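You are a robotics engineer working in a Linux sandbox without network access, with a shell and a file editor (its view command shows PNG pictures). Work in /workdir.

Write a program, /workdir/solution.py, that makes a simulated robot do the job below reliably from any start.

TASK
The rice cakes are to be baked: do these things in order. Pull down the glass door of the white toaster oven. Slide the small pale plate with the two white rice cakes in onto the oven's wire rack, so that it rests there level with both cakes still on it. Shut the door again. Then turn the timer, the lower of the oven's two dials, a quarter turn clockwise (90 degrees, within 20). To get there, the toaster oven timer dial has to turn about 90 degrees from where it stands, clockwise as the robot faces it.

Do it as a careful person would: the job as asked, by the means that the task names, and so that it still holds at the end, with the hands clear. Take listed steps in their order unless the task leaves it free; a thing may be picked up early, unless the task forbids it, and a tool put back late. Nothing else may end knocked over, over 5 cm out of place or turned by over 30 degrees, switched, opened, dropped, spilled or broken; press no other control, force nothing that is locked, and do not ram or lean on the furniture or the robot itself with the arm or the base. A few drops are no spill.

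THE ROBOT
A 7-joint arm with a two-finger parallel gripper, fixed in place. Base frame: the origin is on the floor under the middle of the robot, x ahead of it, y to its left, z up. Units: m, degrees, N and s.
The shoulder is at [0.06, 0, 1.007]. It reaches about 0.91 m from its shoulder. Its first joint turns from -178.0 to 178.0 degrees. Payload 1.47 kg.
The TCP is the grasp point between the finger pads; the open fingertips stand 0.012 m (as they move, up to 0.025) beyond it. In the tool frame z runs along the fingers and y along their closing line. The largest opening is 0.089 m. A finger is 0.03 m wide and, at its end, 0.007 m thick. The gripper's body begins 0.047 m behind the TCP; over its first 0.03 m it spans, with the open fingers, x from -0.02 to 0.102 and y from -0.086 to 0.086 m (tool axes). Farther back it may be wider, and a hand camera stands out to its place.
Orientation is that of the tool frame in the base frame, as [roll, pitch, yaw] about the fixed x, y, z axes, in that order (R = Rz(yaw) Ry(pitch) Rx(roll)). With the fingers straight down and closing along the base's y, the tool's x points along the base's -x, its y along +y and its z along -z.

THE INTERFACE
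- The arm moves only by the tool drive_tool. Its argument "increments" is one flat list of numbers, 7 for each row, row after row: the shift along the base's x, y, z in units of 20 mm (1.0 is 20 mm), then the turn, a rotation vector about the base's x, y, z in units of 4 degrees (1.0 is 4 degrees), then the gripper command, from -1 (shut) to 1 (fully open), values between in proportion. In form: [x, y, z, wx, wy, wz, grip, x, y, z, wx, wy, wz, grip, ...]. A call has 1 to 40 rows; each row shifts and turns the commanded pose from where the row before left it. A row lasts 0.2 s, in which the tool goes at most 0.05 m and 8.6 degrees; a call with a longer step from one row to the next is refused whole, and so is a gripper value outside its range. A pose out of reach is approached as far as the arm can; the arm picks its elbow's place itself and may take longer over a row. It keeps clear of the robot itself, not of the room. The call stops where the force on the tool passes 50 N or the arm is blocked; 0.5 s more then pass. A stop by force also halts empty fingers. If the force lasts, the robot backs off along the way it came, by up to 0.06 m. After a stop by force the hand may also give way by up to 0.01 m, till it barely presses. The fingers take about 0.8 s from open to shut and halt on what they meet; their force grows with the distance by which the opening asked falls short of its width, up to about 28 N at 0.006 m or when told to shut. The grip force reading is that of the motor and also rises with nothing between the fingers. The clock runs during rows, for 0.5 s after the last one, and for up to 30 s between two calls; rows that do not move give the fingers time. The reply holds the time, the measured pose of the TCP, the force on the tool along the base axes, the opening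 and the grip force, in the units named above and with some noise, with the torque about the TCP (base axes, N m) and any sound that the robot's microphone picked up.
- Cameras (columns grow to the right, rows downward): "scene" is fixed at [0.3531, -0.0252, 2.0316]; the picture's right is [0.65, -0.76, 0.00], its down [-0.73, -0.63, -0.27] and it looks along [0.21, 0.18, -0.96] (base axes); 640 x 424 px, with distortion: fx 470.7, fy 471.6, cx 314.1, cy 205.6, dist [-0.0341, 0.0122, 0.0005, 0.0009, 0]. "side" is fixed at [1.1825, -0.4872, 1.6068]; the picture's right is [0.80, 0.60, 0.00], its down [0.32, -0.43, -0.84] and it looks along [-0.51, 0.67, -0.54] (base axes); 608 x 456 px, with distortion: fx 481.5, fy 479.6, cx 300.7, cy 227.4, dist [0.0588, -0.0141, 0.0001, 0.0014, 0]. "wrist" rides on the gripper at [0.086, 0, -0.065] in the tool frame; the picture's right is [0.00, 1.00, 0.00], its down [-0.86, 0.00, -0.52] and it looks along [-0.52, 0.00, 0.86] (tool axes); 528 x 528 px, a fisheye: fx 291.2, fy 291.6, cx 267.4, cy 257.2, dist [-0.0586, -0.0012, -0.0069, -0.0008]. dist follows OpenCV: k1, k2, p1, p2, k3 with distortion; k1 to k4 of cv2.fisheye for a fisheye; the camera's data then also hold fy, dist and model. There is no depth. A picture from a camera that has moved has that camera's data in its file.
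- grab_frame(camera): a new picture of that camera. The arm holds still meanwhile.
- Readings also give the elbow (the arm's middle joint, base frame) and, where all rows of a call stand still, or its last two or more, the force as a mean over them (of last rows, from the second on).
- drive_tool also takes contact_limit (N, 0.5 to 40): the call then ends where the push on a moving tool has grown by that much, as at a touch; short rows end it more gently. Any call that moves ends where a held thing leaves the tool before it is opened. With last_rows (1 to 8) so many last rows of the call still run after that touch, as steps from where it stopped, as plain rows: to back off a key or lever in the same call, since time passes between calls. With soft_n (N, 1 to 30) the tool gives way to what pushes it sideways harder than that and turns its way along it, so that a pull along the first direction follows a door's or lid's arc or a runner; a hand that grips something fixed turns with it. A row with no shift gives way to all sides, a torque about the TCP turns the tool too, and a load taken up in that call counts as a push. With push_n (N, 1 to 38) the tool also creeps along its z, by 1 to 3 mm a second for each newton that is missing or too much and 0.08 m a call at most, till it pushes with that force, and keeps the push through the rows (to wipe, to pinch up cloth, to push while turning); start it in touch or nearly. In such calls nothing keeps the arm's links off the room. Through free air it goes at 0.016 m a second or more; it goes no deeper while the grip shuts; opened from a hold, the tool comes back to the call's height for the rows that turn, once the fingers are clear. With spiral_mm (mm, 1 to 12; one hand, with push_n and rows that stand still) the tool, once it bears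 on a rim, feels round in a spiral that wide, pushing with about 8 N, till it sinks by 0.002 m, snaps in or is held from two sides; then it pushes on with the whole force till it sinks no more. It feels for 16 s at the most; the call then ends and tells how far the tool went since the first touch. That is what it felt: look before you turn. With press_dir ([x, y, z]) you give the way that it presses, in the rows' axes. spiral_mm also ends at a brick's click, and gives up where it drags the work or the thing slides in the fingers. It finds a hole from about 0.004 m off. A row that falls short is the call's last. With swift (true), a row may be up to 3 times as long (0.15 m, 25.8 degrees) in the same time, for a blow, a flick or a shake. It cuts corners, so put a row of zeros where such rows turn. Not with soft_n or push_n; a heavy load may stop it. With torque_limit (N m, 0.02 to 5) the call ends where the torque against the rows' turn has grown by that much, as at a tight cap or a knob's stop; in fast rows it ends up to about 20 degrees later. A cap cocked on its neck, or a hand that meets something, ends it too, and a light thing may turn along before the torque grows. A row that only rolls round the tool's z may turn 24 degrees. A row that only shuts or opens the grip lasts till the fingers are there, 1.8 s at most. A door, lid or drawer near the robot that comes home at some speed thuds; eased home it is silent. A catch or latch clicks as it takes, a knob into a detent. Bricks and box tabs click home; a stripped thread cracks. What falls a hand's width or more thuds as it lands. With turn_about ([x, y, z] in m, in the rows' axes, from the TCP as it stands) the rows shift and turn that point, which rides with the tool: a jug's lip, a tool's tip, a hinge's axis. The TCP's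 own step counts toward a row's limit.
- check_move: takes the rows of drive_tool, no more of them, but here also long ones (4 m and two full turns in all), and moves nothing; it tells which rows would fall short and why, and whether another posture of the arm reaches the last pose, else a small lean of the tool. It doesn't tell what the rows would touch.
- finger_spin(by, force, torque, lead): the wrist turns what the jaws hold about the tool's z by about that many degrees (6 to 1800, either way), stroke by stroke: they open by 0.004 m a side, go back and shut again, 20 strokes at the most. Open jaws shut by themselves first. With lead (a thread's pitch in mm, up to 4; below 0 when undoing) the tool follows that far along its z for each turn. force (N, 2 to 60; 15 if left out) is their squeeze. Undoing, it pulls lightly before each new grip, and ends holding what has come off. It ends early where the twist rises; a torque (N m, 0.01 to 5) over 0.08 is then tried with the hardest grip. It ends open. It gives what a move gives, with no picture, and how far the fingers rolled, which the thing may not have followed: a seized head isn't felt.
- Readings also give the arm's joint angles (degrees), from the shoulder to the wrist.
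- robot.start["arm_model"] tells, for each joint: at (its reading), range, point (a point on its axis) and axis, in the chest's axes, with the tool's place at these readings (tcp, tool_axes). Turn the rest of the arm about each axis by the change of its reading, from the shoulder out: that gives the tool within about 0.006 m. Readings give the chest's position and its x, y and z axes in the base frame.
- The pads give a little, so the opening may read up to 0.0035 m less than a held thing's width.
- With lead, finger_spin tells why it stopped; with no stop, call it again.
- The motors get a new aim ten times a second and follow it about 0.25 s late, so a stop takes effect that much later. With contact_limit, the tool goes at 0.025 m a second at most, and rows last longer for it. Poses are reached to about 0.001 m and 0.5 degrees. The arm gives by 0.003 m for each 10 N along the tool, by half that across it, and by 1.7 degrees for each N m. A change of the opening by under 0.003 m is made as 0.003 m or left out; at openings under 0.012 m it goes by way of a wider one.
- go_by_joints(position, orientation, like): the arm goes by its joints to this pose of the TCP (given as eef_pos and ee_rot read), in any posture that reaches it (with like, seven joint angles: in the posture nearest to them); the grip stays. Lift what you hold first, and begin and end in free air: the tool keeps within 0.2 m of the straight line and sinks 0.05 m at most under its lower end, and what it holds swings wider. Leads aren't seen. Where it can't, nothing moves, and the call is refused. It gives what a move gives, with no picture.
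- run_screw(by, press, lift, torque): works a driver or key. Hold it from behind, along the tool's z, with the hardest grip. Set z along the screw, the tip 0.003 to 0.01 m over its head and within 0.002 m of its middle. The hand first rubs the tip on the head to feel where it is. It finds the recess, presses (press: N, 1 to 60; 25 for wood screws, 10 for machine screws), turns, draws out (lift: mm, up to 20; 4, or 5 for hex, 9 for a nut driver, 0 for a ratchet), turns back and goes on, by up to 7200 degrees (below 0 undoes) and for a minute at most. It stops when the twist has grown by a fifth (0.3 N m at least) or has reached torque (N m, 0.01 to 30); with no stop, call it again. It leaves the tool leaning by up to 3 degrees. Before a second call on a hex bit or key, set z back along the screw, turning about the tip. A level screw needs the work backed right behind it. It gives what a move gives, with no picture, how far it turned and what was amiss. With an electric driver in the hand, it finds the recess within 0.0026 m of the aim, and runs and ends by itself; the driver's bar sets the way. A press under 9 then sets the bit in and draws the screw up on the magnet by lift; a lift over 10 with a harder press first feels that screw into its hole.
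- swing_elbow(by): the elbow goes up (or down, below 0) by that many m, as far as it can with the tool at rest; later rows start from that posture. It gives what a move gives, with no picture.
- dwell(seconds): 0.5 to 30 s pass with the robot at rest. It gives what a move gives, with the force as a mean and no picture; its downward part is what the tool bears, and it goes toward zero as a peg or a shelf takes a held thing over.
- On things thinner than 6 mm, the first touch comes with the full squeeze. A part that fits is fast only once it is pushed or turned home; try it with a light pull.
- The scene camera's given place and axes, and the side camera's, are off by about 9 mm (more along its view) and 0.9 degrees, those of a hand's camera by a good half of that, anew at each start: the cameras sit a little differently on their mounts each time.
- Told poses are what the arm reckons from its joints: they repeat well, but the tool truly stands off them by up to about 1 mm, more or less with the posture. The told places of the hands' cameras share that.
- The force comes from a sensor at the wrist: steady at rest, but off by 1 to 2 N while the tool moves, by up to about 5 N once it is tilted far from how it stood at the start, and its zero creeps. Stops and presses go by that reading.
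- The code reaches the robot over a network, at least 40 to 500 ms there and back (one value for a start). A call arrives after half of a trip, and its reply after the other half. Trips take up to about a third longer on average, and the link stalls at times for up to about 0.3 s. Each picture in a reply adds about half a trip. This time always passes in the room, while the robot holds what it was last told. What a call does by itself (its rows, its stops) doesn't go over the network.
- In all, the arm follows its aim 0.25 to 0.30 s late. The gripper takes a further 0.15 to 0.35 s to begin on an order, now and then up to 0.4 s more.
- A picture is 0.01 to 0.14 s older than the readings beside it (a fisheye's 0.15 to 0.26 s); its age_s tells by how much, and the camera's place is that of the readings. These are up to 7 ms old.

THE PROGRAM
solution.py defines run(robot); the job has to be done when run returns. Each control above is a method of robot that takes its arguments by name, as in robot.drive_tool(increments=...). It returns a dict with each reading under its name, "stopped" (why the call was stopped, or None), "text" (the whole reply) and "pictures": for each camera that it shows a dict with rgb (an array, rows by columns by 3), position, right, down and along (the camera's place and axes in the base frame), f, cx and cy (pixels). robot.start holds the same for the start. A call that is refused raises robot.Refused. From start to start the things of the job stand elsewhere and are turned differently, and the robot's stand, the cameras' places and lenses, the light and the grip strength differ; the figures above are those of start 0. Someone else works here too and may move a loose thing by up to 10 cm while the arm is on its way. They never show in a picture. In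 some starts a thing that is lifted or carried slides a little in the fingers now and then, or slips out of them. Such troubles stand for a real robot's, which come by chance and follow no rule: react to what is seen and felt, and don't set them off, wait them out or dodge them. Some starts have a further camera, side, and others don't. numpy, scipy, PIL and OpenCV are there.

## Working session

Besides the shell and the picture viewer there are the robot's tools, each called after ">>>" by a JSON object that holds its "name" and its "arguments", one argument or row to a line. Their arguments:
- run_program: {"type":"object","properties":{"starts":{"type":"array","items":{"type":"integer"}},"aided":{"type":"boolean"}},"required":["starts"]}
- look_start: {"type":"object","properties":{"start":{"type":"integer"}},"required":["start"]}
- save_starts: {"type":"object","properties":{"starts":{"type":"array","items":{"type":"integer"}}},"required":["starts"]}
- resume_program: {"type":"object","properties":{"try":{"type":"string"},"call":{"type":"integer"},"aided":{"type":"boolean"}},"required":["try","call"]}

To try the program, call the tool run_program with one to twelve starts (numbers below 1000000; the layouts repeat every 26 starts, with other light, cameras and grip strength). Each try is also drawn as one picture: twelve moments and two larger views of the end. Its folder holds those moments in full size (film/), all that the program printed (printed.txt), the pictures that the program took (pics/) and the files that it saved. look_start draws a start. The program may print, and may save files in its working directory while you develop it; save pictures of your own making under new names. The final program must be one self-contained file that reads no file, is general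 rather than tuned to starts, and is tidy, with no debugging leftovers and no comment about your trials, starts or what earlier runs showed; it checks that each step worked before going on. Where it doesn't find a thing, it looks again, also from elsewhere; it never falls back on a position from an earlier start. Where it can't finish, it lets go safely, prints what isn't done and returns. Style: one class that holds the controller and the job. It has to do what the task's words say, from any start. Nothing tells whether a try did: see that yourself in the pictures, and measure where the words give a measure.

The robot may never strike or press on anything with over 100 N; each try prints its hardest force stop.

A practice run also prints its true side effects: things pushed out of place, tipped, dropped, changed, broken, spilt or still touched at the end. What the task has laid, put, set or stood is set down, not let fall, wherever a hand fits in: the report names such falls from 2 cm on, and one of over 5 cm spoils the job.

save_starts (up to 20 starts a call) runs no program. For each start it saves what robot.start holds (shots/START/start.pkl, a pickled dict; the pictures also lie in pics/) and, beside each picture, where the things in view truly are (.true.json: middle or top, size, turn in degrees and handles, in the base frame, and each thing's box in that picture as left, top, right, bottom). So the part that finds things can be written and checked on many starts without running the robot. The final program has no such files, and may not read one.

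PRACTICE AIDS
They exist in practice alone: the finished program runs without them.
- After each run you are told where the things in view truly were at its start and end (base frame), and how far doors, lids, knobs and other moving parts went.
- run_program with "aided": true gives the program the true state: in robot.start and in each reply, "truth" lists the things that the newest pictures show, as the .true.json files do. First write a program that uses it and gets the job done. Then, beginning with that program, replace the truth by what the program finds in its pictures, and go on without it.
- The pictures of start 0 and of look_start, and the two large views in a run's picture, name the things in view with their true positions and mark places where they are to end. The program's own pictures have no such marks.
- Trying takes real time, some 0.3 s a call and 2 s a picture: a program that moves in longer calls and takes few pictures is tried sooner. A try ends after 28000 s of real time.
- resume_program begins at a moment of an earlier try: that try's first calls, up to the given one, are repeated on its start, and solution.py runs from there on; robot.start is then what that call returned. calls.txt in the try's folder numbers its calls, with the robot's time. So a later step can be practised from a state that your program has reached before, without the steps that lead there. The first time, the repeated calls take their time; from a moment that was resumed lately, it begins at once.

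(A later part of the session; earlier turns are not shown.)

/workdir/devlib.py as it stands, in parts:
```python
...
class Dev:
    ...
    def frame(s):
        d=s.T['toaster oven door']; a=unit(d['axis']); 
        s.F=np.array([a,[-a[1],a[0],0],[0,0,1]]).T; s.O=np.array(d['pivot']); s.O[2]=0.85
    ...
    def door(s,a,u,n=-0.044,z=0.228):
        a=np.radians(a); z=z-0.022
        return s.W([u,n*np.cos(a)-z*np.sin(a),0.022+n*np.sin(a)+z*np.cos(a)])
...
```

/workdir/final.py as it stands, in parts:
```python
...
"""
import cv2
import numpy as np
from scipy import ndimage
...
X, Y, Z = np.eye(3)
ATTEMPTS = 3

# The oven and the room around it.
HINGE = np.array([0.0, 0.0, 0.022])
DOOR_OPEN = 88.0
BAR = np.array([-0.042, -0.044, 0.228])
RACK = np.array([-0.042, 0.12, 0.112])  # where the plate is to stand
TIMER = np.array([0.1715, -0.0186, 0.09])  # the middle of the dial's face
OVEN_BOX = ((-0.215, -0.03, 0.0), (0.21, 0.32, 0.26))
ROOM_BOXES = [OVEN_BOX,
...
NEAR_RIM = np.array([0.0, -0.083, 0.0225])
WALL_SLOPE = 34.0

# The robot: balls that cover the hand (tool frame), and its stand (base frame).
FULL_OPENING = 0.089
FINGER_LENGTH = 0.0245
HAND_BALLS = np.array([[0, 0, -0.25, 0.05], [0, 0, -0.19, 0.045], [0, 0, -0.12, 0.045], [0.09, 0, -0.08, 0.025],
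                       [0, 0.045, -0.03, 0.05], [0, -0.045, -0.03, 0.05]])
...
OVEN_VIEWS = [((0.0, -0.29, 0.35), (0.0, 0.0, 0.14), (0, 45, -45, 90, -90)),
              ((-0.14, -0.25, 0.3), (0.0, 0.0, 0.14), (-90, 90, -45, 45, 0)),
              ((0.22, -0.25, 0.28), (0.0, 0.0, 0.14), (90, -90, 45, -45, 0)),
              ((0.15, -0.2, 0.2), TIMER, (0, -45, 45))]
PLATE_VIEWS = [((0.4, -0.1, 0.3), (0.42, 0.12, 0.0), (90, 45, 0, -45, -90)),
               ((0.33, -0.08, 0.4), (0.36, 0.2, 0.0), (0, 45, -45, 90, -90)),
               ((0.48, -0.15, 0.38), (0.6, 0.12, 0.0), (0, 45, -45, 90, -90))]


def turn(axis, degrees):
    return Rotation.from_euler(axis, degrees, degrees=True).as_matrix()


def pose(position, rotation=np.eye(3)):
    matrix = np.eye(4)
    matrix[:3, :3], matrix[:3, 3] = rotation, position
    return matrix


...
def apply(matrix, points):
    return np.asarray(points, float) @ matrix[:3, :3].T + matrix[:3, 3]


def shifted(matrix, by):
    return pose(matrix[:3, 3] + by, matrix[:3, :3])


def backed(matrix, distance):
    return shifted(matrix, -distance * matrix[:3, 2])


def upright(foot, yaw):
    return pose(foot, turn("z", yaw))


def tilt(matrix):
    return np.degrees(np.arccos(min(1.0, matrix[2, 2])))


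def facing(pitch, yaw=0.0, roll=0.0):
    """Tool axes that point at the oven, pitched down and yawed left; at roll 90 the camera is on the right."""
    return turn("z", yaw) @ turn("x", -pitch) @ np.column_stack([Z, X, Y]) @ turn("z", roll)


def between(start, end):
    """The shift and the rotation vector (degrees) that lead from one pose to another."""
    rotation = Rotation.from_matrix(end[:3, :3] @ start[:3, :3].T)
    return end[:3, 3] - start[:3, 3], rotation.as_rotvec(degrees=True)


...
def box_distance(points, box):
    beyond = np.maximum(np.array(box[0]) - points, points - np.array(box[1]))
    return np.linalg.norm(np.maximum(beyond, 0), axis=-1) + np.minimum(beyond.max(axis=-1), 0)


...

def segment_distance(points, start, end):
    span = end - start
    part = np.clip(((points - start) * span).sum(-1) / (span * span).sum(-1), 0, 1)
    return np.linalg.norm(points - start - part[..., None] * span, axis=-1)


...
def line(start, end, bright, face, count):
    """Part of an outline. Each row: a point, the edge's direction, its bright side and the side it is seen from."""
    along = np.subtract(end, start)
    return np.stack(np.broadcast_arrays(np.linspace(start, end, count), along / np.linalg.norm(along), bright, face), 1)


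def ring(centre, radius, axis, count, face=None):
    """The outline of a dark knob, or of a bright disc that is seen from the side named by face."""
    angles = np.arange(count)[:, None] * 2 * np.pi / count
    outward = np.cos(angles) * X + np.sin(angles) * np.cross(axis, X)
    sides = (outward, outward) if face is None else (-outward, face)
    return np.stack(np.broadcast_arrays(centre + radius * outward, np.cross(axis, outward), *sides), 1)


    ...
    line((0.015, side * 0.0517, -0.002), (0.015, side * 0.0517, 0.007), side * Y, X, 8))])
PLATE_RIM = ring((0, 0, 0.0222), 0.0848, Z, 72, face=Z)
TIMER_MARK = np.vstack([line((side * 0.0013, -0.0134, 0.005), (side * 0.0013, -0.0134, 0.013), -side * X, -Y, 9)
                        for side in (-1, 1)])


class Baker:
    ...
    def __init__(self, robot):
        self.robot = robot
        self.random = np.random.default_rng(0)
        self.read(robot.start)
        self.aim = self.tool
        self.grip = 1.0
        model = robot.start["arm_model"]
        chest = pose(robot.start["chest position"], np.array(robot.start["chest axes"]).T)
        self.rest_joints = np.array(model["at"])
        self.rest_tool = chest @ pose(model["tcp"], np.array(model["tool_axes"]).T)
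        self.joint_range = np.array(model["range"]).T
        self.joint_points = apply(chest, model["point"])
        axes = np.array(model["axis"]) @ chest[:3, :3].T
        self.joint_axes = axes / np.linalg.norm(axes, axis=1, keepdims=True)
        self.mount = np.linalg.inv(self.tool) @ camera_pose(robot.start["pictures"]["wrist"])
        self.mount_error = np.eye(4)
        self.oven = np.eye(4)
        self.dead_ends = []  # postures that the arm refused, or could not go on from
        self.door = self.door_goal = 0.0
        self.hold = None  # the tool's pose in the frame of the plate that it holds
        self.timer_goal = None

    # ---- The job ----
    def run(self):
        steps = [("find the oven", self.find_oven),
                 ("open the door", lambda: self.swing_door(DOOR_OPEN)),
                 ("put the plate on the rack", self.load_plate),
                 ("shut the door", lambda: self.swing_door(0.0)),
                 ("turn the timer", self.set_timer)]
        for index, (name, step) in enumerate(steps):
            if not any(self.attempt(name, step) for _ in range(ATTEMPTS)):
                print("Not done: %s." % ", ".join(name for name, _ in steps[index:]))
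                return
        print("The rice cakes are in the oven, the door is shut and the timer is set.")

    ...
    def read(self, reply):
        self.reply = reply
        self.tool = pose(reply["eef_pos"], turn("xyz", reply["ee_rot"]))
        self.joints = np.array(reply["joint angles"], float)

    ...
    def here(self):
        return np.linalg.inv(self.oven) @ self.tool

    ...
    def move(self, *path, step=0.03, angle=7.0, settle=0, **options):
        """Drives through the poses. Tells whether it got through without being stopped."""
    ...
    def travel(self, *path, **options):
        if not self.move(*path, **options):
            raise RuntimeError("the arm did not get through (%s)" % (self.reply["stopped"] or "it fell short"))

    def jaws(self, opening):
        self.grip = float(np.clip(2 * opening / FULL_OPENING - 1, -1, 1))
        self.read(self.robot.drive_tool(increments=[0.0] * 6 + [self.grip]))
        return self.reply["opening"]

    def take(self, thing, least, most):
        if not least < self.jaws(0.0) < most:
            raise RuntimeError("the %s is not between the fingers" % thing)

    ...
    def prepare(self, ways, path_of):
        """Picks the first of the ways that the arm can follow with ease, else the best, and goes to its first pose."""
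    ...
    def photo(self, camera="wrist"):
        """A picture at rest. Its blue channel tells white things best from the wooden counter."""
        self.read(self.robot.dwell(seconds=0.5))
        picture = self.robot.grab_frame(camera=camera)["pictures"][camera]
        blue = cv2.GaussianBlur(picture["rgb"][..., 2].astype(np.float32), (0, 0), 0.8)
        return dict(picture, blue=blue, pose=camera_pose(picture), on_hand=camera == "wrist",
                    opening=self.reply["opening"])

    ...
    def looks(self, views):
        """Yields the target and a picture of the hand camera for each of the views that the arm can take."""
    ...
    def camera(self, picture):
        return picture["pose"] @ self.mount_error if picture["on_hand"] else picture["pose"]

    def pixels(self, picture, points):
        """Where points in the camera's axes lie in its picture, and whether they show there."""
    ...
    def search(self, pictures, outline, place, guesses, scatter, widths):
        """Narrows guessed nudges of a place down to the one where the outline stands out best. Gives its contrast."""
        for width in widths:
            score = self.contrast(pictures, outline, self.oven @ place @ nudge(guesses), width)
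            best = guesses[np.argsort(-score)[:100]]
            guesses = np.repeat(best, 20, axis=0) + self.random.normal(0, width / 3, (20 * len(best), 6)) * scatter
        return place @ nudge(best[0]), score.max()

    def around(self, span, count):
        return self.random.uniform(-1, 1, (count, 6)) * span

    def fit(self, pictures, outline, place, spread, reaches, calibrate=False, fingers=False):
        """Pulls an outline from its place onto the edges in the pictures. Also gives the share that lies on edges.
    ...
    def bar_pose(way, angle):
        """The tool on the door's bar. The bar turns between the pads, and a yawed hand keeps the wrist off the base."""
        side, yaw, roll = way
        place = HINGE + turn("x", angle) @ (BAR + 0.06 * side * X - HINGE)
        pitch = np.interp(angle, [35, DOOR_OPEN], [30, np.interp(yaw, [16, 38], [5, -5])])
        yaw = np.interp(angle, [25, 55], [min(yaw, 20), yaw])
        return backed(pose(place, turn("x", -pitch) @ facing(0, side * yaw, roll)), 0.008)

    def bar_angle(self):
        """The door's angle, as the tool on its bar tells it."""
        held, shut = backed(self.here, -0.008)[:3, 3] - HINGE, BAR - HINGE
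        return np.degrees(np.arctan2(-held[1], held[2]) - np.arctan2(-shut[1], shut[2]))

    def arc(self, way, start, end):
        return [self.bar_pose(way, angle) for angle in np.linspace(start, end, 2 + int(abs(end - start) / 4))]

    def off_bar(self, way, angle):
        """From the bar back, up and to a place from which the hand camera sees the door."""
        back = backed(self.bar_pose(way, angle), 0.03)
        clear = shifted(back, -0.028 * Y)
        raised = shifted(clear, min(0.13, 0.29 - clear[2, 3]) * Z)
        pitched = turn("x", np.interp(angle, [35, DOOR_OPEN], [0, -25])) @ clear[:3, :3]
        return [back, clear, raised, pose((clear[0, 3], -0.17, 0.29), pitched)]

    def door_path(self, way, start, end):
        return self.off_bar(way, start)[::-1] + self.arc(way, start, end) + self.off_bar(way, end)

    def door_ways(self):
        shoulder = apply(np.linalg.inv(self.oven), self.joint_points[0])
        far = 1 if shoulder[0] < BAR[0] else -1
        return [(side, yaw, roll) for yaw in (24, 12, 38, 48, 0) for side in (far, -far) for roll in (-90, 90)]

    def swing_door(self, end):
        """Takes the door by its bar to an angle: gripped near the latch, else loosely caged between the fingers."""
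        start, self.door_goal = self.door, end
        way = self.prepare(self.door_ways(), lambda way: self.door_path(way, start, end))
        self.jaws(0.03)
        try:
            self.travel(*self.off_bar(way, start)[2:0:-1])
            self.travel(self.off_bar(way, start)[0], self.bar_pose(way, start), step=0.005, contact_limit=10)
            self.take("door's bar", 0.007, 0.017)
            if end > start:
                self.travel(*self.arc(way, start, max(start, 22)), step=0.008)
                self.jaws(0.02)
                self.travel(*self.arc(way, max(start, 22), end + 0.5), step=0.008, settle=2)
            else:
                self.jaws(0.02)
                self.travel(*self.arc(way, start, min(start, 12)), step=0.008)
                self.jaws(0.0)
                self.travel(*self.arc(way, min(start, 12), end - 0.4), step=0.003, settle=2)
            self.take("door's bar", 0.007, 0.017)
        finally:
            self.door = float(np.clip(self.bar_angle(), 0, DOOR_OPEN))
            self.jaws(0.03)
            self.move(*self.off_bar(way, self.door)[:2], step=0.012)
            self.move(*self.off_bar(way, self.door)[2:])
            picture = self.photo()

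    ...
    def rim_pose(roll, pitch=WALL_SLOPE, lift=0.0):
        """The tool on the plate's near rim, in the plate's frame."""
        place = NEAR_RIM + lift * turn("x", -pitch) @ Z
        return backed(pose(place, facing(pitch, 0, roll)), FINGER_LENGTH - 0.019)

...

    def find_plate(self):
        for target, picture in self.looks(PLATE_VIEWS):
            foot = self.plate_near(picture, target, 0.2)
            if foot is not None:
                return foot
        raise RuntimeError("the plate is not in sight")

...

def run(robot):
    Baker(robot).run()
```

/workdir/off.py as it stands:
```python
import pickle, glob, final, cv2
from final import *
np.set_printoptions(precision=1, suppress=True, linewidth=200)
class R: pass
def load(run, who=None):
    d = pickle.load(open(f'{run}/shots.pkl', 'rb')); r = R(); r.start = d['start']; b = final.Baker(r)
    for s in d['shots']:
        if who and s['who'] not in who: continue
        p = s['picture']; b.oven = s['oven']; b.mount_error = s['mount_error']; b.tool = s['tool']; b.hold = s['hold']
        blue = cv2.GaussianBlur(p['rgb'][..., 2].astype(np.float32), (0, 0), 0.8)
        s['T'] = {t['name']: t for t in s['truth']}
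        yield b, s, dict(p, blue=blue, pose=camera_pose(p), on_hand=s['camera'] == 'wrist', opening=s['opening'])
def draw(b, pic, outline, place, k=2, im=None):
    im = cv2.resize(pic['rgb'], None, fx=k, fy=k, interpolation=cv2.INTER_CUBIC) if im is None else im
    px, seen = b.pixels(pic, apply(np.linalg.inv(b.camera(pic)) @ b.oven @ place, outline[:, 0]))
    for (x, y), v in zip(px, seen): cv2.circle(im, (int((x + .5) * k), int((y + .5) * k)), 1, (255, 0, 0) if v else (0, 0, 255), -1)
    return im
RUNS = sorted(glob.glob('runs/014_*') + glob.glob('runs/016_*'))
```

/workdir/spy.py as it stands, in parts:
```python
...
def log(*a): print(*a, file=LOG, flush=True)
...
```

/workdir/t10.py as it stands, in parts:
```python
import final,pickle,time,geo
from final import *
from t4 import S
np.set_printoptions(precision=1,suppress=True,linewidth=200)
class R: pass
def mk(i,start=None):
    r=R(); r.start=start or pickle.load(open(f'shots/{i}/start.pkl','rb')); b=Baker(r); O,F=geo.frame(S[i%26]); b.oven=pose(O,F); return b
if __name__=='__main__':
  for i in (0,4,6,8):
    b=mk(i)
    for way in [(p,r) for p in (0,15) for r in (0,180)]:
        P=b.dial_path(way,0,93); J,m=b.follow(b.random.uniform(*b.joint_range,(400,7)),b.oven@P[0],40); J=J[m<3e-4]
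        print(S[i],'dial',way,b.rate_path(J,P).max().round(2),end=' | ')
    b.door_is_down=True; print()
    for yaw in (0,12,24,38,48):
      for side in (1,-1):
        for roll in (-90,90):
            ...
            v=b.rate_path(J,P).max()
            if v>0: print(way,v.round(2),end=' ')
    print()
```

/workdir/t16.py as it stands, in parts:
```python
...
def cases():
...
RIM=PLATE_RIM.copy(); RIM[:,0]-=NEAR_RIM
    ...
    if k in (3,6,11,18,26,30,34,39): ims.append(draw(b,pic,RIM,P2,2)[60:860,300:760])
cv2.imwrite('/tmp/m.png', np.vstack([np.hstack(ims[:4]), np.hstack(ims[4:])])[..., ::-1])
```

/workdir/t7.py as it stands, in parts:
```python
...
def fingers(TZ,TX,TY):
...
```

>>> {"name": "resume_program", "arguments": {
  "try": "016_start4",
  "call": 85,
  "aided": true
}}

```text
start 4: the program ran to its end; ended at 139 s after 29 calls; force stops 0; side effects: mochi plate is still touched; picture: runs/022_start4/film.png
truly, at the start (base frame, m): toaster oven door middle [0.388, -0.687, 0.988], turned to -0.0 degrees (shut 0.0, open 88.0); small plate middle [0.051, -0.827, 0.862], turned -71.0 degrees; toaster oven timer dial middle [0.178, -0.673, 0.94], turned to 0.0 degrees (shut 0.0, open 270.0)
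truly, at the end (base frame, m): toaster oven door middle [0.388, -0.571, 0.876], turned to 88.0 degrees (shut 0.0, open 88.0); small plate middle [0.391, -0.609, 0.981], turned -89.0 degrees; toaster oven timer dial middle [0.178, -0.673, 0.94], turned to 0.0 degrees (shut 0.0, open 270.0); hard rice cake middle [0.391, -0.584, 0.982], turned -89.0 degrees; hard rice cake middle [0.392, -0.63, 0.982], turned -89.0 degrees; toaster oven temperature dial middle [0.178, -0.673, 1.035], turned to 0.0 degrees (shut 0.0, open 270.0); bottle cap middle [0.65, -0.72, 1.045], turned 180.0 degrees; empty tea bottle middle [0.65, -0.72, 0.95], turned 180.0 degrees
truly, parts that move: toaster oven door turns from 0 (shut) to 88 (open) degrees: -0 at the start, -0 to 88 on the way, 88 at the end; toaster oven timer dial turns from 0 (shut) to 270 (open) degrees: 0 at the start, 0 to 0 on the way, 0 at the end; toaster oven temperature dial turns from 0 (shut) to 270 (open) degrees: 0 at the start, 0 to 0 on the way, 0 at the end; seasoning drawer slides from 0 (shut) to 328 (open) mm: 0 at the start, 0 to 0 on the way, 0 at the end; kitchen timer minute key slides from 0 (shut) to 2 (open) mm: -0 at the start, -0 to -0 on the way, -0 at the end; kitchen timer seconds key slides from 0 (shut) to 2 (open) mm: -0 at the start, -0 to -0 on the way, -0 at the end; snack drawer slides from 0 (shut) to 328 (open) mm: 0 at the start, 0 to 0 on the way, 0 at the end; lunch box drawer slides from 0 (shut) to 328 (open) mm: 0 at the start, 0 to 0 on the way, 0 at the end
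[0, 10, 20]
pinch 112.0 tcp [325  60  29] rel [-26  82 -16] tilt 1 o 2.9 g 25.6 Fz 0.0 
lift 113.5 tcp [336  57  45] rel [-26  83 -14] tilt 1 o 2.9 g 25.2 Fz -3.4 
0 116.2 tcp [335  57 145] rel [-25  83 -14] tilt 1 o 2.9 g 24.6 Fz -3.6 
1 119.7 tcp [331 -35 147] rel [-21  83 -14] tilt 1 o 2.9 g 25.6 Fz -3.3 
2 122.5 tcp [ 328 -129  148] rel [-17  85 -14] tilt 1 o 3.1 g 25.4 Fz -3.3 
3 126.0 tcp [ 323 -222  148] rel [-13  89 -17] tilt 1 o 3.1 g 25.3 Fz -3.3 
4 128.3 tcp [ 246 -222  148] rel [ -7  89 -16] tilt 1 o 3.1 g 25.3 Fz -3.5 
5 130.6 tcp [ 170 -223  148] rel [  1  90 -16] tilt 1 o 3.1 g 25.4 Fz -3.5 
6 132.8 tcp [ 110 -215  148] rel [  1  89 -17] tilt 1 o 3.1 g 24.9 Fz -3.5 
7 134.9 tcp [  51 -207  148] rel [  0  89 -17] tilt 1 o 3.1 g 25.7 Fz -3.5 
8 136.8 tcp [   4 -187  147] rel [  0  89 -16] tilt 1 o 3.1 g 24.9 Fz -3.7 
9 138.7 tcp [ -42 -168  148] rel [  1  90 -16] tilt 1 o 3.1 g 25.7 Fz -3.6
```

```bash
cd /workdir && export OMP_NUM_THREADS=1 && cat > t17.py <<'E'
from off import *
g=np.mgrid[0.09:-0.09:120j,-0.09:0.09:120j]; G=np.stack([g[1],g[0],0*g[0]+0.02],-1)
cols=[]
for run in RUNS:
    S=list((s['who'],s['n']) for b,s,p in load(run)); top=[n for w,n in S if w=='find_plate'][0]; last=[n for w,n in S if w=='load_plate'][-1]
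    col=[]
    for b,s,pic in load(run):
        if s['n'] in (top,last):
            c=apply(np.linalg.inv(b.oven),s['T']['small plate']['centre'])-0.012*Z
            px,seen=b.pixels(pic,apply(np.linalg.inv(b.camera(pic))@b.oven,(G+c).reshape(-1,3)))
            im=cv2.remap(cv2.GaussianBlur(pic['rgb'].astype(np.float32),(0,0),1.0),px.reshape(120,120,2).astype(np.float32),None,cv2.INTER_LINEAR)
            r=np.hypot(g[0],g[1]); w=np.log((im[...,0]+1)/(im[...,2]+1)); w-=np.median(w[(r>0.06)&(r<0.075)])
            col+=[np.clip(im*150/np.median(im[r<0.07]),0,255),np.repeat(np.clip(100+w*1200,0,255)[...,None],3,-1)]
    cols.append(np.vstack(col))
cv2.imwrite('/tmp/m.png',cv2.resize(np.hstack(cols).astype(np.uint8),None,fx=1.6,fy=1.6)[...,::-1])
E
python3 t17.py
```

```text
(no output)
```

View /tmp/m.png

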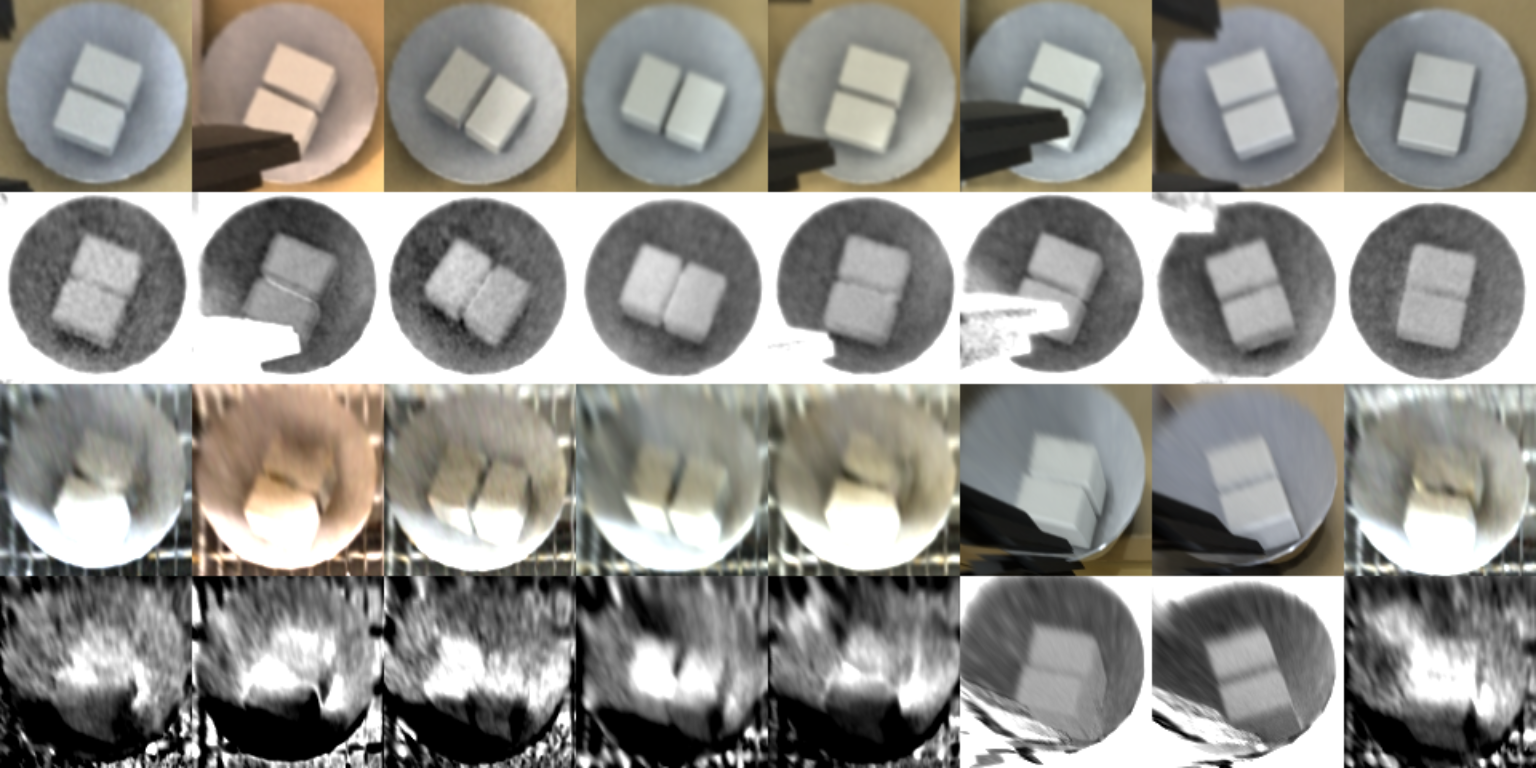

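```bash
cd /workdir && export OMP_NUM_THREADS=1 && python3 - <<'E'
import re
s=open('t16.py').read().split("ims=[]")[0]
s+='''
def share(b,pic,plate):
    rgb=cv2.GaussianBlur(pic['rgb'].astype(np.float32),(0,0),1.5)+1; warmth=np.log(rgb[...,0]/rgb[...,2])
    def sample(radii,z):
        pts=np.vstack([ring((0,0,z),r,Z,int(r*2000))[:,0] for r in radii])
        px,seen=b.pixels(pic,apply(np.linalg.inv(b.camera(pic))@b.oven@plate,pts))
        return ndimage.map_coordinates(warmth,px[seen].T[::-1],order=1)
    wall=sample([0.072,0.076],0.018); mid=sample(np.arange(0.004,0.05,0.004),0.02)
    return [(mid>np.percentile(wall,40)+t).mean().round(2) for t in (0.02,0.03,0.04)], (np.percentile(mid,60)-np.percentile(wall,40)).round(3)
for k,(b,pic,t,f) in enumerate(cases()):
    if not(k in(0,6,11,21,24,39) or k>39): continue
    exp=b.here@np.linalg.inv(b.rim_pose(90))@pose(NEAR_RIM)
    g=b.around((0.012,0.006,0.003,17,4,0),6000)+(0,0.003,0,-13,0,0)
    P,sc=b.search([pic],RIM,exp,g,(0.7,0.5,0.3,500,300,0),(0.012,0.008,0.005,0.004))
    P2,sup=b.fit([pic],RIM,P,(0.005,0.004,0.002,3,3,0),(6,4,3))
    print(f[5:],t,round(tilt(P2),1),((np.linalg.inv(exp)@P2)[:3,3]*1000),round(sup,2),*[np.array(x).tolist() for x in share(b,pic,P2@pose(-NEAR_RIM))])
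'''
open('t18.py','w').write(s)
E
python3 t18.py
```

```text
017_start3/pics/106_wrist.png 1 0.4 [-1.5 -0.6 -3. ] 0.96 [0.82, 0.73, 0.62] 0.06499999761581421
017_start3/pics/120_wrist.png 12 11.9 [-1.   4.3 -4.4] 1.0 [0.74, 0.65, 0.55] 0.05000000074505806
017_start3/pics/131_wrist.png 23 22.8 [-0.6  1.6 -2.5] 1.0 [0.65, 0.48, 0.29] 0.03500000014901161
019_start3/pics/128_wrist.png 1 0.2 [-2.1  3.  -4.7] 0.93 [0.77, 0.74, 0.63] 0.06499999761581421
020_start4/pics/112_wrist.png 2 1.2 [ 0.6 -2.8  0.2] 0.81 [0.75, 0.69, 0.65] 0.06700000166893005
020_start4/pics/146_wrist.png 17 16.2 [ 1.9  6.  -2.5] 0.98 [0.66, 0.62, 0.55] 0.0560000017285347
014_start086 0 1.0 [-2.4 -0.8 -4.1] 0.74 [0.77, 0.68, 0.64] 0.07000000029802322
014_start089 1 0.7 [-1.7  1.  -4.5] 0.96 [0.75, 0.73, 0.68] 0.06499999761581421
014_start6114 2 2.0 [-2.1 -3.  -2.8] 0.63 [0.7, 0.64, 0.59] 0.06800000369548798
014_start6117 0 0.6 [-2.   1.6 -5.2] 0.96 [0.76, 0.67, 0.57] 0.061000000685453415
016_start182 4 3.8 [ 3.7 -3.7  0.3] 0.68 [0.72, 0.68, 0.65] 0.06499999761581421
016_start185 1 0.7 [ 3.9 -0.2 -1.2] 0.94 [0.73, 0.68, 0.65] 0.06599999964237213
016_start13118 4 4.0 [-3.3  1.2 -2.8] 0.91 [0.78, 0.74, 0.67] 0.05900000035762787
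016_start13121 2 2.0 [ 0.3  1.5 -4.2] 0.98 [0.69, 0.64, 0.61] 0.061000000685453415
016_start279 1 1.3 [ 0.7 -1.6 -4.5] 0.83 [0.78, 0.66, 0.6] 0.06300000101327896
016_start282 4 3.4 [ 1.1  1.8 -5.7] 0.96 [0.77, 0.73, 0.62] 0.06199999898672104
016_start387 1 0.4 [-0.8 -0.7 -3.2] 0.98 [0.81, 0.74, 0.63] 0.06599999964237213
016_start3116 1 0.3 [-1.1  1.3 -4.2] 1.0 [0.8, 0.76, 0.61] 0.054999999701976776
016_start3145 1 0.1 [ 0.3  1.1 -4. ] 0.96 [0.78, 0.74, 0.67] 0.06199999898672104
016_start492 1 0.6 [-0.5 -2.8 -0.5] 0.81 [0.75, 0.71, 0.66] 0.06800000369548798
016_start495 18 16.7 [ 0.9  5.8 -2.5] 0.95 [0.64, 0.59, 0.54] 0.05400000140070915
016_start892 5 4.2 [-4.6  1.4 -2.1] 0.95 [0.81, 0.76, 0.64] 0.05999999865889549
016_start896 3 2.3 [ 1.2  2.8 -4.9] 0.93 [0.78, 0.72, 0.63] 0.06300000101327896
```

```bash
cd /workdir && cp final.py final_v1.py && grep -h "WAY (" runs/016_*/log.txt runs/014_*/log.txt | sort | uniq -c && cat t13.py && python3 - <<'E'
s=open('final.py').read()
def rep(a,b):
    global s
    assert s.count(a)==1,(s.count(a),a); s=s.replace(a,b)
rep("ATTEMPTS = 3\n","ATTEMPTS = 6\n")
rep('''RACK = np.array([-0.042, 0.12, 0.112])  # where the plate is to stand
''','''RACK = np.array([-0.042, 0.12, 0.112])  # where the plate is to stand
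MOUTH = np.array([-0.042, -0.08, 0.124])  # where the plate is lined up, a little higher than the rack
''')
rep('''OVEN_BOX = (''','''TIMER_TURN = 91.0
OVEN_BOX = (''')
rep('''WALL_SLOPE = 34.0
''','''WALL_SLOPE = 34.0
PINCH_DEPTH = 0.019
FLAT_PINCH = 0.0038  # the most that the jaws read when both pads lie flat on the rim
''')
rep('''               ((0.48, -0.15, 0.38), (0.6, 0.12, 0.0), (0, 45, -45, 90, -90))]
''','''               ((0.48, -0.15, 0.38), (0.6, 0.12, 0.0), (0, 45, -45, 90, -90)),
               ((-0.04, -0.2, 0.34), (-0.04, -0.1, 0.033), (90, -90, 45, -45, 0)),
               ((-0.04, -0.14, 0.26), RACK, (90, -90, 45, -45, 0))]
''')
rep('''PLATE_RIM = ring((0, 0, 0.0222), 0.0848, Z, 72, face=Z)
TIMER_MARK = np.vstack([line((side * 0.0013, -0.0134, 0.005), (side * 0.0013, -0.0134, 0.013), -side * X, -Y, 9)
                        for side in (-1, 1)])
''','''DOOR_FRAME = np.vstack([edge for face, y in ((-Y, -0.005), (Y, 0.004)) for edge in (
    line((-0.19, 0.004, 0.224), (0.12, 0.004, 0.224), Z, face, 30),
    line((-0.2045, y, 0.02), (-0.2045, y, 0.21), -X, face, 15),
    line((0.1295, y, 0.02), (0.1295, y, 0.21), X, face, 15))])
PLATE_RIM = ring((0, 0, 0.0222), 0.0848, Z, 72, face=Z)
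HELD_RIM = ring((0, 0, 0.0222) - NEAR_RIM, 0.0848, Z, 72, face=Z)  # the same from the place that is pinched
TIMER_DIAL = np.vstack([line((-0.0013, -0.0134, 0.006), (-0.0013, -0.0134, 0.014), X, -Y, 12),
                        line((0.0013, -0.0134, 0.006), (0.0013, -0.0134, 0.014), -X, -Y, 12),
                        ring((0, 0.0119, 0), 0.0148, Y, 24)])
''')
rep('''        self.hold = None  # the tool's pose in the frame of the plate that it holds
        self.timer_goal = None
''','''        self.plate = None  # where the plate was last known to be
        self.hold = None  # the tool's pose in the frame of the plate that it holds
        self.way_back = []  # the tool's poses since it took the plate, the latest first
        self.regrips = 0
        self.timer, self.timer_goal = 0.0, None
''')
a=s.index("    def swing_door(self, end):"); b=s.index("def run(robot):")
s=s[:a]+'''    def move_door(self, start, end):
        """Takes the door by its bar to an angle: gripped near the latch, else loosely caged between the fingers."""
        way = self.prepare(self.door_ways(), lambda way: self.door_path(way, start, end))
        self.jaws(0.03)
        back, clear, raised, _ = self.off_bar(way, start)
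        self.travel(raised, clear)
        try:
            self.travel(back, self.bar_pose(way, start), step=0.005, contact_limit=10)
            self.take("door's bar", 0.007, 0.017)
            if end > start:
                self.travel(*self.arc(way, start, max(start, 22)), step=0.008)
                self.jaws(0.02)
                self.travel(*self.arc(way, max(start, 22), end + 0.5), step=0.008, settle=2)
            else:
                self.jaws(0.02)
                self.travel(*self.arc(way, start, min(start, 12)), step=0.008)
                self.jaws(0.0)
                self.travel(*self.arc(way, min(start, 12), end - 0.4), step=0.003, settle=2)
            self.take("door's bar", 0.007, 0.017)
        finally:
            self.door = float(np.clip(self.bar_angle(), 0, DOOR_OPEN))
            self.jaws(0.03)
            self.move(*self.off_bar(way, self.door)[:2], step=0.012)
            self.move(*self.off_bar(way, self.door)[2:])

    def door_angle(self):
        """The door's angle as the hand camera sees it, from here or else from elsewhere."""
        for picture in chain([self.photo()], (picture for _, picture in self.looks(OVEN_VIEWS[:3]))):
            fits = [self.fit([picture], DOOR_FRAME, pose(HINGE, turn("x", guess)), (0, 0, 0, 3, 0, 0), (8, 5, 3))
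                    for guess in (self.door, *np.linspace(0, DOOR_OPEN, 12))]
            place, support = max(fits, key=lambda entry: entry[1])
            if support > 0.65:
                return np.degrees(np.arctan2(place[2, 1], place[2, 2]))
        raise RuntimeError("the door is not in sight")

    def swing_door(self, end):
        self.door_goal = end
        try:
            self.move_door(self.door, end)
        finally:
            seen = self.door_angle()
            if abs(seen - self.door) > 4:
                self.door = float(np.clip(seen, 0, DOOR_OPEN))
        if abs(self.door - end) > 2:
            raise RuntimeError("it stands at %.0f degrees" % self.door)

    # ---- The way of the plate ----

    @staticmethod
    def rim_pose(roll, pitch=WALL_SLOPE, lift=0.0):
        """The tool on the plate's near rim, in the plate's frame."""
        place = NEAR_RIM + lift * turn("x", -pitch) @ Z
        return backed(pose(place, facing(pitch, 0, roll)), FINGER_LENGTH - PINCH_DEPTH)

    def approach(self, foot, way):
        """Tool poses from above the plate, or from before the oven if it stands in there, to its rim."""
        yaw, _, roll = way
        grasp = upright(foot, yaw) @ self.rim_pose(roll, WALL_SLOPE + 3, 0.005)
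        above = shifted(backed(grasp, 0.05), 0.08 * Z if foot[2] < RACK[2] else (0, -0.08, 0.04))
        return [above, backed(grasp, 0.04), grasp]

    @staticmethod
    def route(foot, way):
        """Poses of the plate: those that lift it straight up over its support, and those that line it up."""
        yaw, carry_yaw, _ = way
        x, y, z = foot
        height = MOUTH[2]
        if z == RACK[2]:
            return [upright((x, y, height), yaw)], [upright((MOUTH[0], y, height), 0)]
        if z > 0:  # on the open door, where it has to come out from under the rack
            y = min(y, MOUTH[1] - 0.01)
            return [upright((x, y, z + 0.01), yaw), upright((x, y, height), yaw)], [upright(MOUTH, 0)]
        x += 0.01
        return ([upright((x, y, 0.02), yaw), upright((x, y, height), yaw)],
                [upright((x, -0.135, height), (yaw + carry_yaw) / 2), upright((0.17, -0.135, height), carry_yaw),
                 upright((0.05, -0.12, height), carry_yaw / 2), upright(MOUTH, 0)])

    def plate_path(self, foot, way):
        plates = [*chain(*self.route(foot, way)), pose(RACK)]
        return self.approach(foot, way) + [plate @ self.rim_pose(way[2]) for plate in plates]

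    def plate_ways(self, foot):
        """The grips of the plate that keep the hand off the oven."""
        def gap(way):
            return min((box_distance(apply(tool, HAND_BALLS[:, :3]), OVEN_BOX) - HAND_BALLS[:, 3]).min()
                       for tool in self.plate_path(foot, way)[:6])

        if foot[2] > 0:
            return [(yaw, 0, roll) for roll in (90, -90) for yaw in (0, 13, -13)]
        ways = [(yaw, carry_yaw, roll) for roll in (90, -90) for yaw in (0, 13, -13, 26, -26, -45)
                for carry_yaw in (0, 25)]
        return [way for way in ways if gap(way) > 0.005]

    # ---- Seeing the plate ----

    def plate_near(self, picture, foot, span):
        """The place of the plate that stands near foot, at the same height, or None."""
        place, _ = self.search([picture], PLATE_RIM, pose(foot), self.around((span, span, 0, 0, 0, 0), 5000),
                               (1, 1, 0, 0, 0, 0), (0.012, 0.008, 0.005))
        place, support = self.fit([picture], PLATE_RIM, place, (0.01, 0.01, 0, 0, 0, 0), (6, 4, 3))
        return np.r_[place[:2, 3], foot[2]] if support > 0.5 else None

    def find_plate(self):
        """Looks for the plate on the counter, the open door and the rack, first where it was last."""
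        views = PLATE_VIEWS
        if self.plate is not None:
            views = sorted(views, key=lambda view: np.linalg.norm((view[1] - self.plate)[:2]))
        for target, picture in self.looks(views):
            foot = self.plate_near(picture, target, 0.1 if target[2] > 0 else 0.2)
            if foot is not None:
                self.plate = foot
                return foot
        raise RuntimeError("the plate is not in sight")

    def check_hold(self, roll):
        """Measures how the plate sits in the fingers. Gives the picture, and how far it has slid or sagged."""
        picture = self.photo()
        self.plate = (self.here @ np.linalg.inv(self.hold))[:3, 3]
        if picture["opening"] < 0.001:
            self.hold = None
            raise RuntimeError("the plate has slipped out of the fingers")
        fresh = self.here @ np.linalg.inv(self.rim_pose(roll))
        guesses = self.around((0.012, 0.008, 0.004, 17, 5, 0), 6000) + (0, 0.004, -0.002, -13, 0, 0)
        place, _ = self.search([picture], HELD_RIM, fresh @ pose(NEAR_RIM), guesses, (0.7, 0.5, 0.3, 500, 300, 0),
                               (0.012, 0.008, 0.005, 0.004))
        place, support = self.fit([picture], HELD_RIM, place, (0.005, 0.004, 0.002, 3, 3, 0), (6, 4, 3))
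        if support < 0.4:
            raise RuntimeError("the plate does not sit right in the fingers")
        place = place @ pose(-NEAR_RIM)
        self.hold = np.linalg.inv(place) @ self.here
        return picture, np.linalg.norm(between(fresh, place)[0])

    def check_cakes(self, picture):
        """The cakes are a warmer white than the plate. Only both together cover most of its middle."""
        colours = cv2.GaussianBlur(picture["rgb"].astype(np.float32), (0, 0), 1.5) + 1
        warmth = np.log(colours[..., 0] / colours[..., 2])
        plate = np.linalg.inv(self.camera(picture)) @ self.tool @ np.linalg.inv(self.hold)

        def sample(radii):
            points = np.vstack([ring(0.019 * Z, radius, Z, int(2000 * radius))[:, 0] for radius in radii])
            pixels, seen = self.pixels(picture, apply(plate, points))
            return ndimage.map_coordinates(warmth, pixels[seen].T[::-1], order=1)

        if np.mean(sample(np.arange(0.004, 0.05, 0.004)) > np.percentile(sample((0.072, 0.076)), 40) + 0.02) < 0.5:
            raise RuntimeError("the two cakes are not on the plate")

    def check_rack(self):
        picture = self.photo()
        place, _ = self.search([picture], PLATE_RIM, pose(RACK), self.around((0.06, 0.06, 0, 0, 0, 0), 3000),
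                               (1, 1, 0, 0, 0, 0), (0.012, 0.008, 0.005))
        place, support = self.fit([picture], PLATE_RIM, place, (0.01, 0.01, 0.002, 3, 3, 0), (6, 4, 3))
        if support < 0.4 or tilt(place) > 6 or not is_loaded(place[:3, 3]):
            raise RuntimeError("the plate does not rest level on the rack")

    # ---- Handling the plate ----

    def reach_plate(self, foot, pinches):
        """Brings the open fingers before the rim, following the plate if it is moved. Gives its place and the way."""
        self.jaws(0.02)
        for _ in range(ATTEMPTS):
            ways = sorted(self.plate_ways(foot), key=lambda way: pinches.get(way[0], 0))
            way = self.prepare(ways, lambda way: self.plate_path(foot, way))
            seen = self.plate_near(self.photo(), foot, 0.12)
            if seen is not None and np.linalg.norm(seen - foot) < 0.02:
                foot = seen
                above, before, _ = self.approach(foot, way)
                got_there = self.move(before, step=0.005, contact_limit=4)
                seen = self.plate_near(self.photo(), foot, 0.12)
                if got_there and seen is not None and np.linalg.norm(seen - foot) < 0.02:
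                    return seen, way
                self.travel(above)
            foot = self.find_plate() if seen is None else seen
        raise RuntimeError("the hand did not get to the plate's rim")

    def pinch_plate(self, foot):
        """Pinches the rim. It is uneven, so where the pads do not lie flat on it they try a little further round."""
        pinches = {}
        while True:
            foot, way = self.reach_plate(foot, pinches)
            _, before, grasp = self.approach(foot, way)
            self.travel(before, step=0.005)
            self.move(grasp, step=0.005, contact_limit=4)
            short = np.linalg.norm(between(self.here, grasp)[0])
            opening = self.jaws(0.0)
            if short > 0.005 or not 0.0015 < opening < 0.007:
                self.let_go()
                raise RuntimeError("the plate's rim is not between the fingers")
            if opening < FLAT_PINCH or way[0] in pinches:
                self.hold, self.way_back = self.rim_pose(way[2]), [self.here]
                return foot, way
            pinches[way[0]] = opening
            self.let_go()

    def carry(self, *plates, **options):
        """Takes the plate through poses, so the hand makes up for how it sits. Tells whether it got through."""
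        path = [plate @ self.hold for plate in plates]
        through = self.move(*path, **options)
        if not through:
            legs = zip([self.way_back[0]] + path, path)
            path = path[:np.argmin([segment_distance(self.here[:3, 3], start[:3, 3], end[:3, 3]) for start, end in legs])]
        self.way_back = path[::-1] + self.way_back
        return through

    def carry_in(self, foot, way):
        """Lifts the plate, lines it up, slides it in over the rack and lowers it till the rack bears it."""
        lift, line_up = self.route(foot, way)
        through = self.carry(*lift, step=0.008)
        _, slip = self.check_hold(way[2])
        if not through or (slip > 0.014 and self.regrips < 2):
            self.regrips += 1
            raise RuntimeError("the plate has shifted in the fingers")
        through = self.carry(lift[-1], *line_up, step=0.015, angle=4)
        picture, _ = self.check_hold(way[2])
        if not through:
            raise RuntimeError("the plate did not get to the oven's mouth")
        if foot[2] < RACK[2]:
            self.check_cakes(picture)
        for _ in range(ATTEMPTS):
            level = [pose((MOUTH[0], depth, MOUTH[2])) for depth in (self.plate[1], RACK[1])]
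            if self.carry(*level, step=0.005, angle=2, contact_limit=4):
                break
            self.check_hold(way[2])
        else:
            raise RuntimeError("something stops the plate on its way in")
        self.plate = RACK
        if self.move(shifted(self.here, -0.03 * Z), step=0.001, contact_limit=3):
            raise RuntimeError("the rack does not take the plate's weight")

    def put_back(self):
        """Takes the plate back along its way, to where it stood."""
        *path, grasp = self.way_back
        self.travel(*path, step=0.01)
        self.move(grasp, step=0.003, contact_limit=8)
        self.plate = (self.here @ np.linalg.inv(self.hold))[:3, 3]

    def let_go(self):
        """Opens the fingers and draws them low over the rim and away."""
        self.hold = None
        self.jaws(0.014)
        start = self.here
        back = -np.r_[start[:2, 2], 0] / np.linalg.norm(start[:2, 2])
        self.move(*[shifted(start, distance * back + rise * Z)
                    for distance, rise in ((0, 0.003), (0.02, 0.011), (0.06, 0.011))], step=0.004)
        self.move(shifted(start, 0.14 * back + 0.1 * Z))

    def load_plate(self):
        if self.hold is not None:
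            self.put_back()
            self.let_go()
        foot = self.find_plate()
        if not is_loaded(foot):
            foot, way = self.pinch_plate(foot)
            try:
                self.carry_in(foot, way)
            except (RuntimeError, self.robot.Refused):
                if self.hold is not None:
                    self.put_back()
                self.let_go()
                raise
            self.let_go()
        self.check_rack()

    # ---- The timer ----

    @staticmethod
    def dial_pose(way, angle, gap=0.0):
        """The tool astride the timer's ridge, with the fingertips that far from the dial's face."""
        pitch, roll = way
        return backed(pose(TIMER - gap * Y, turn("y", angle) @ facing(pitch, 0, roll)), FINGER_LENGTH)

    def dial_path(self, way, start, end):
        before = shifted(self.dial_pose((way[0] + 10, way[1]), start, 0.08), 0.03 * Z)
        turning = [self.dial_pose(way, angle) for angle in np.linspace(start, end, 10)]
        return [before, self.dial_pose(way, start, 0.06), *turning, self.dial_pose(way, end, 0.06)]

    def timer_angle(self):
        """The clockwise angle of the timer's white mark from upright, seen from here or else from elsewhere."""
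        for picture in chain([self.photo()], (picture for _, picture in self.looks(OVEN_VIEWS[3:]))):
            guesses = self.around((0.002, 0, 0.002, 0, 180, 0), 8000)
            place, _ = self.search([picture], TIMER_DIAL, pose(TIMER), guesses, (0.5, 0, 0.5, 0, 3000, 0),
                                   (0.0015, 0.0013, 0.0013))
            place, support = self.fit([picture], TIMER_DIAL, place, (0.002, 0, 0.002, 0, 10, 0), (3, 2))
            if support > 0.7:
                return (np.degrees(np.arctan2(place[0, 2], place[2, 2])) + 45) % 360 - 45
        raise RuntimeError("the timer's mark is not in sight")

    def face_timer(self):
        """Brings the open fingers before the timer's ridge, as it is thought to stand. Gives the way."""
        end = self.timer + TIMER_TURN if self.timer_goal is None else self.timer_goal
        self.jaws(0.022)
        way = self.prepare([(pitch, roll) for pitch in (0, 15) for roll in (0, 180)],
                           lambda way: self.dial_path(way, self.timer, end))
        self.travel(self.dial_pose(way, self.timer, 0.06))
        return way

    def set_timer(self):
        """Turns the timer by its ridge till it stands a quarter turn from where it stood at first."""
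        if self.timer_goal is None:
            self.face_timer()
            self.timer = self.timer_angle()
            self.timer_goal = self.timer + TIMER_TURN
        way = self.face_timer()
        start, end = self.timer, self.timer_goal
        self.travel(self.dial_pose(way, start, 0.03))
        try:
            self.move(self.dial_pose(way, start, -0.006), step=0.002, contact_limit=3)
            gap = self.dial_pose(way, start)[1, 3] - self.here[1, 3] + 0.002
            self.travel(self.dial_pose(way, start, gap))
            self.take("timer's ridge", 0.005, 0.013)
            self.travel(*[self.dial_pose(way, angle, gap) for angle in np.linspace(start, end, 10)], angle=4, settle=2)
        finally:
            self.jaws(0.022)
            self.move(shifted(self.here, -0.06 * Y), step=0.015)
            self.timer = self.timer_angle()
        if abs(self.timer - end) > 8:
            raise RuntimeError("it stands %.0f degrees from its setting" % abs(self.timer - end))


'''+s[b:]
rep('''def segment_distance(''','''def is_loaded(foot):
    """Whether a plate there stands wholly on the rack, clear of the door."""
    aside, deeper, higher = foot - RACK
    return abs(aside) < 0.05 and -0.02 < deeper < 0.07 and abs(higher) < 0.01


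def segment_distance(''')
rep('''import cv2
''','''from itertools import chain

import cv2
''')
rep("np.clip(((points - start) * span).sum(-1) / (span * span).sum(-1), 0, 1)","np.clip(((points - start) * span).sum(-1) / ((span * span).sum(-1) + 1e-12), 0, 1)")
open('final.py','w').write(s)
E
awk 'length>120{print FILENAME": "FNR": "length}' final.py
```

```text
      3    WAY (-1, 24, -90)
      2    WAY (-1, 38, -90)
      1    WAY (-1, 48, -90)
      1    WAY (-15, 0, 90)
      4    WAY (0, 0)
      9    WAY (0, 0, 90)
      1    WAY (1, 0, -90)
      5    WAY (1, 24, -90)
      1    WAY (1, 48, -90)
from t10 import *
import sys
from multiprocessing import Pool
class Sim(Baker):
    def change_posture(s,j):
        s.travelled+=np.abs(j-s.joints).max(); s.joints=j; s.tool=s.aim=s.kinematics(j[None])[0][0]; s.high=max(s.high,s.here[2,3]); return True
    def in_reach(s,path): return True
    def plan(s,path):
        r=super().plan(path); s.last.append(r); return r
    def do(s,name,ways,path_of):
        s.travelled=0; s.last=[]; s.high=0; t=time.time()
        try: w=s.prepare(ways,path_of)
        except RuntimeError: s.out.append(f'{name}:FAIL'); return
        r=max(s.last,key=lambda e:e[0]); P=path_of(w); q=s.joints[None]
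        for g in divided(P[0],P[1:],0.025,8): q=s.follow(q,s.oven@g,3)[0]
        s.joints=q[0]; s.tool=s.aim=s.kinematics(q)[0][0]
        s.out.append(f'{name}{str(w).replace(" ","")}:{r[0]:.2f}/{s.travelled:.0f}'+'*'*(len(r[1])-1)+(f'[{time.time()-t:.0f}s]' if time.time()-t>5 else ''))
def job(a):
    i,c,seed=a; b=mk(i); b.__class__=Sim; b.out=[]; b.random=np.random.default_rng(seed); foot=np.array([*c,0])
    for e,t,r in OVEN_VIEWS: b.do('v',r,lambda roll:[b.view_pose(e,t,roll)])
    b.door_goal=88
    b.do('open',b.door_ways(),lambda w:b.door_path(w,0,88)); b.door=88
    e,t,r=PLATE_VIEWS[0]; b.do('v',r,lambda roll:[b.view_pose(e,t,roll)])
    b.do('plate',b.plate_ways(foot),lambda w:b.plate_path(foot,w)+[shifted(b.plate_path(foot,w)[-1],(0,-0.14,0.09))])
    b.door_goal=0; b.do('shut',b.door_ways(),lambda w:b.door_path(w,88,0)); b.door=0
    b.do('dial',[(p,r) for p in (0,15) for r in (0,180)],lambda w:b.dial_path(w,0,93))
    return f'{S[i]} {c} '+' '.join(b.out)
if __name__=='__main__':
    with Pool(2) as p:
        for r in p.imap(job,[(i,c,k) for i in (0,4,6,8) for k,c in enumerate(((0.29,0.14),(0.3,0.05),(0.42,0.14)))]): print(r,flush=True)
final.py: 576: 121
final.py: 839: 122
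```

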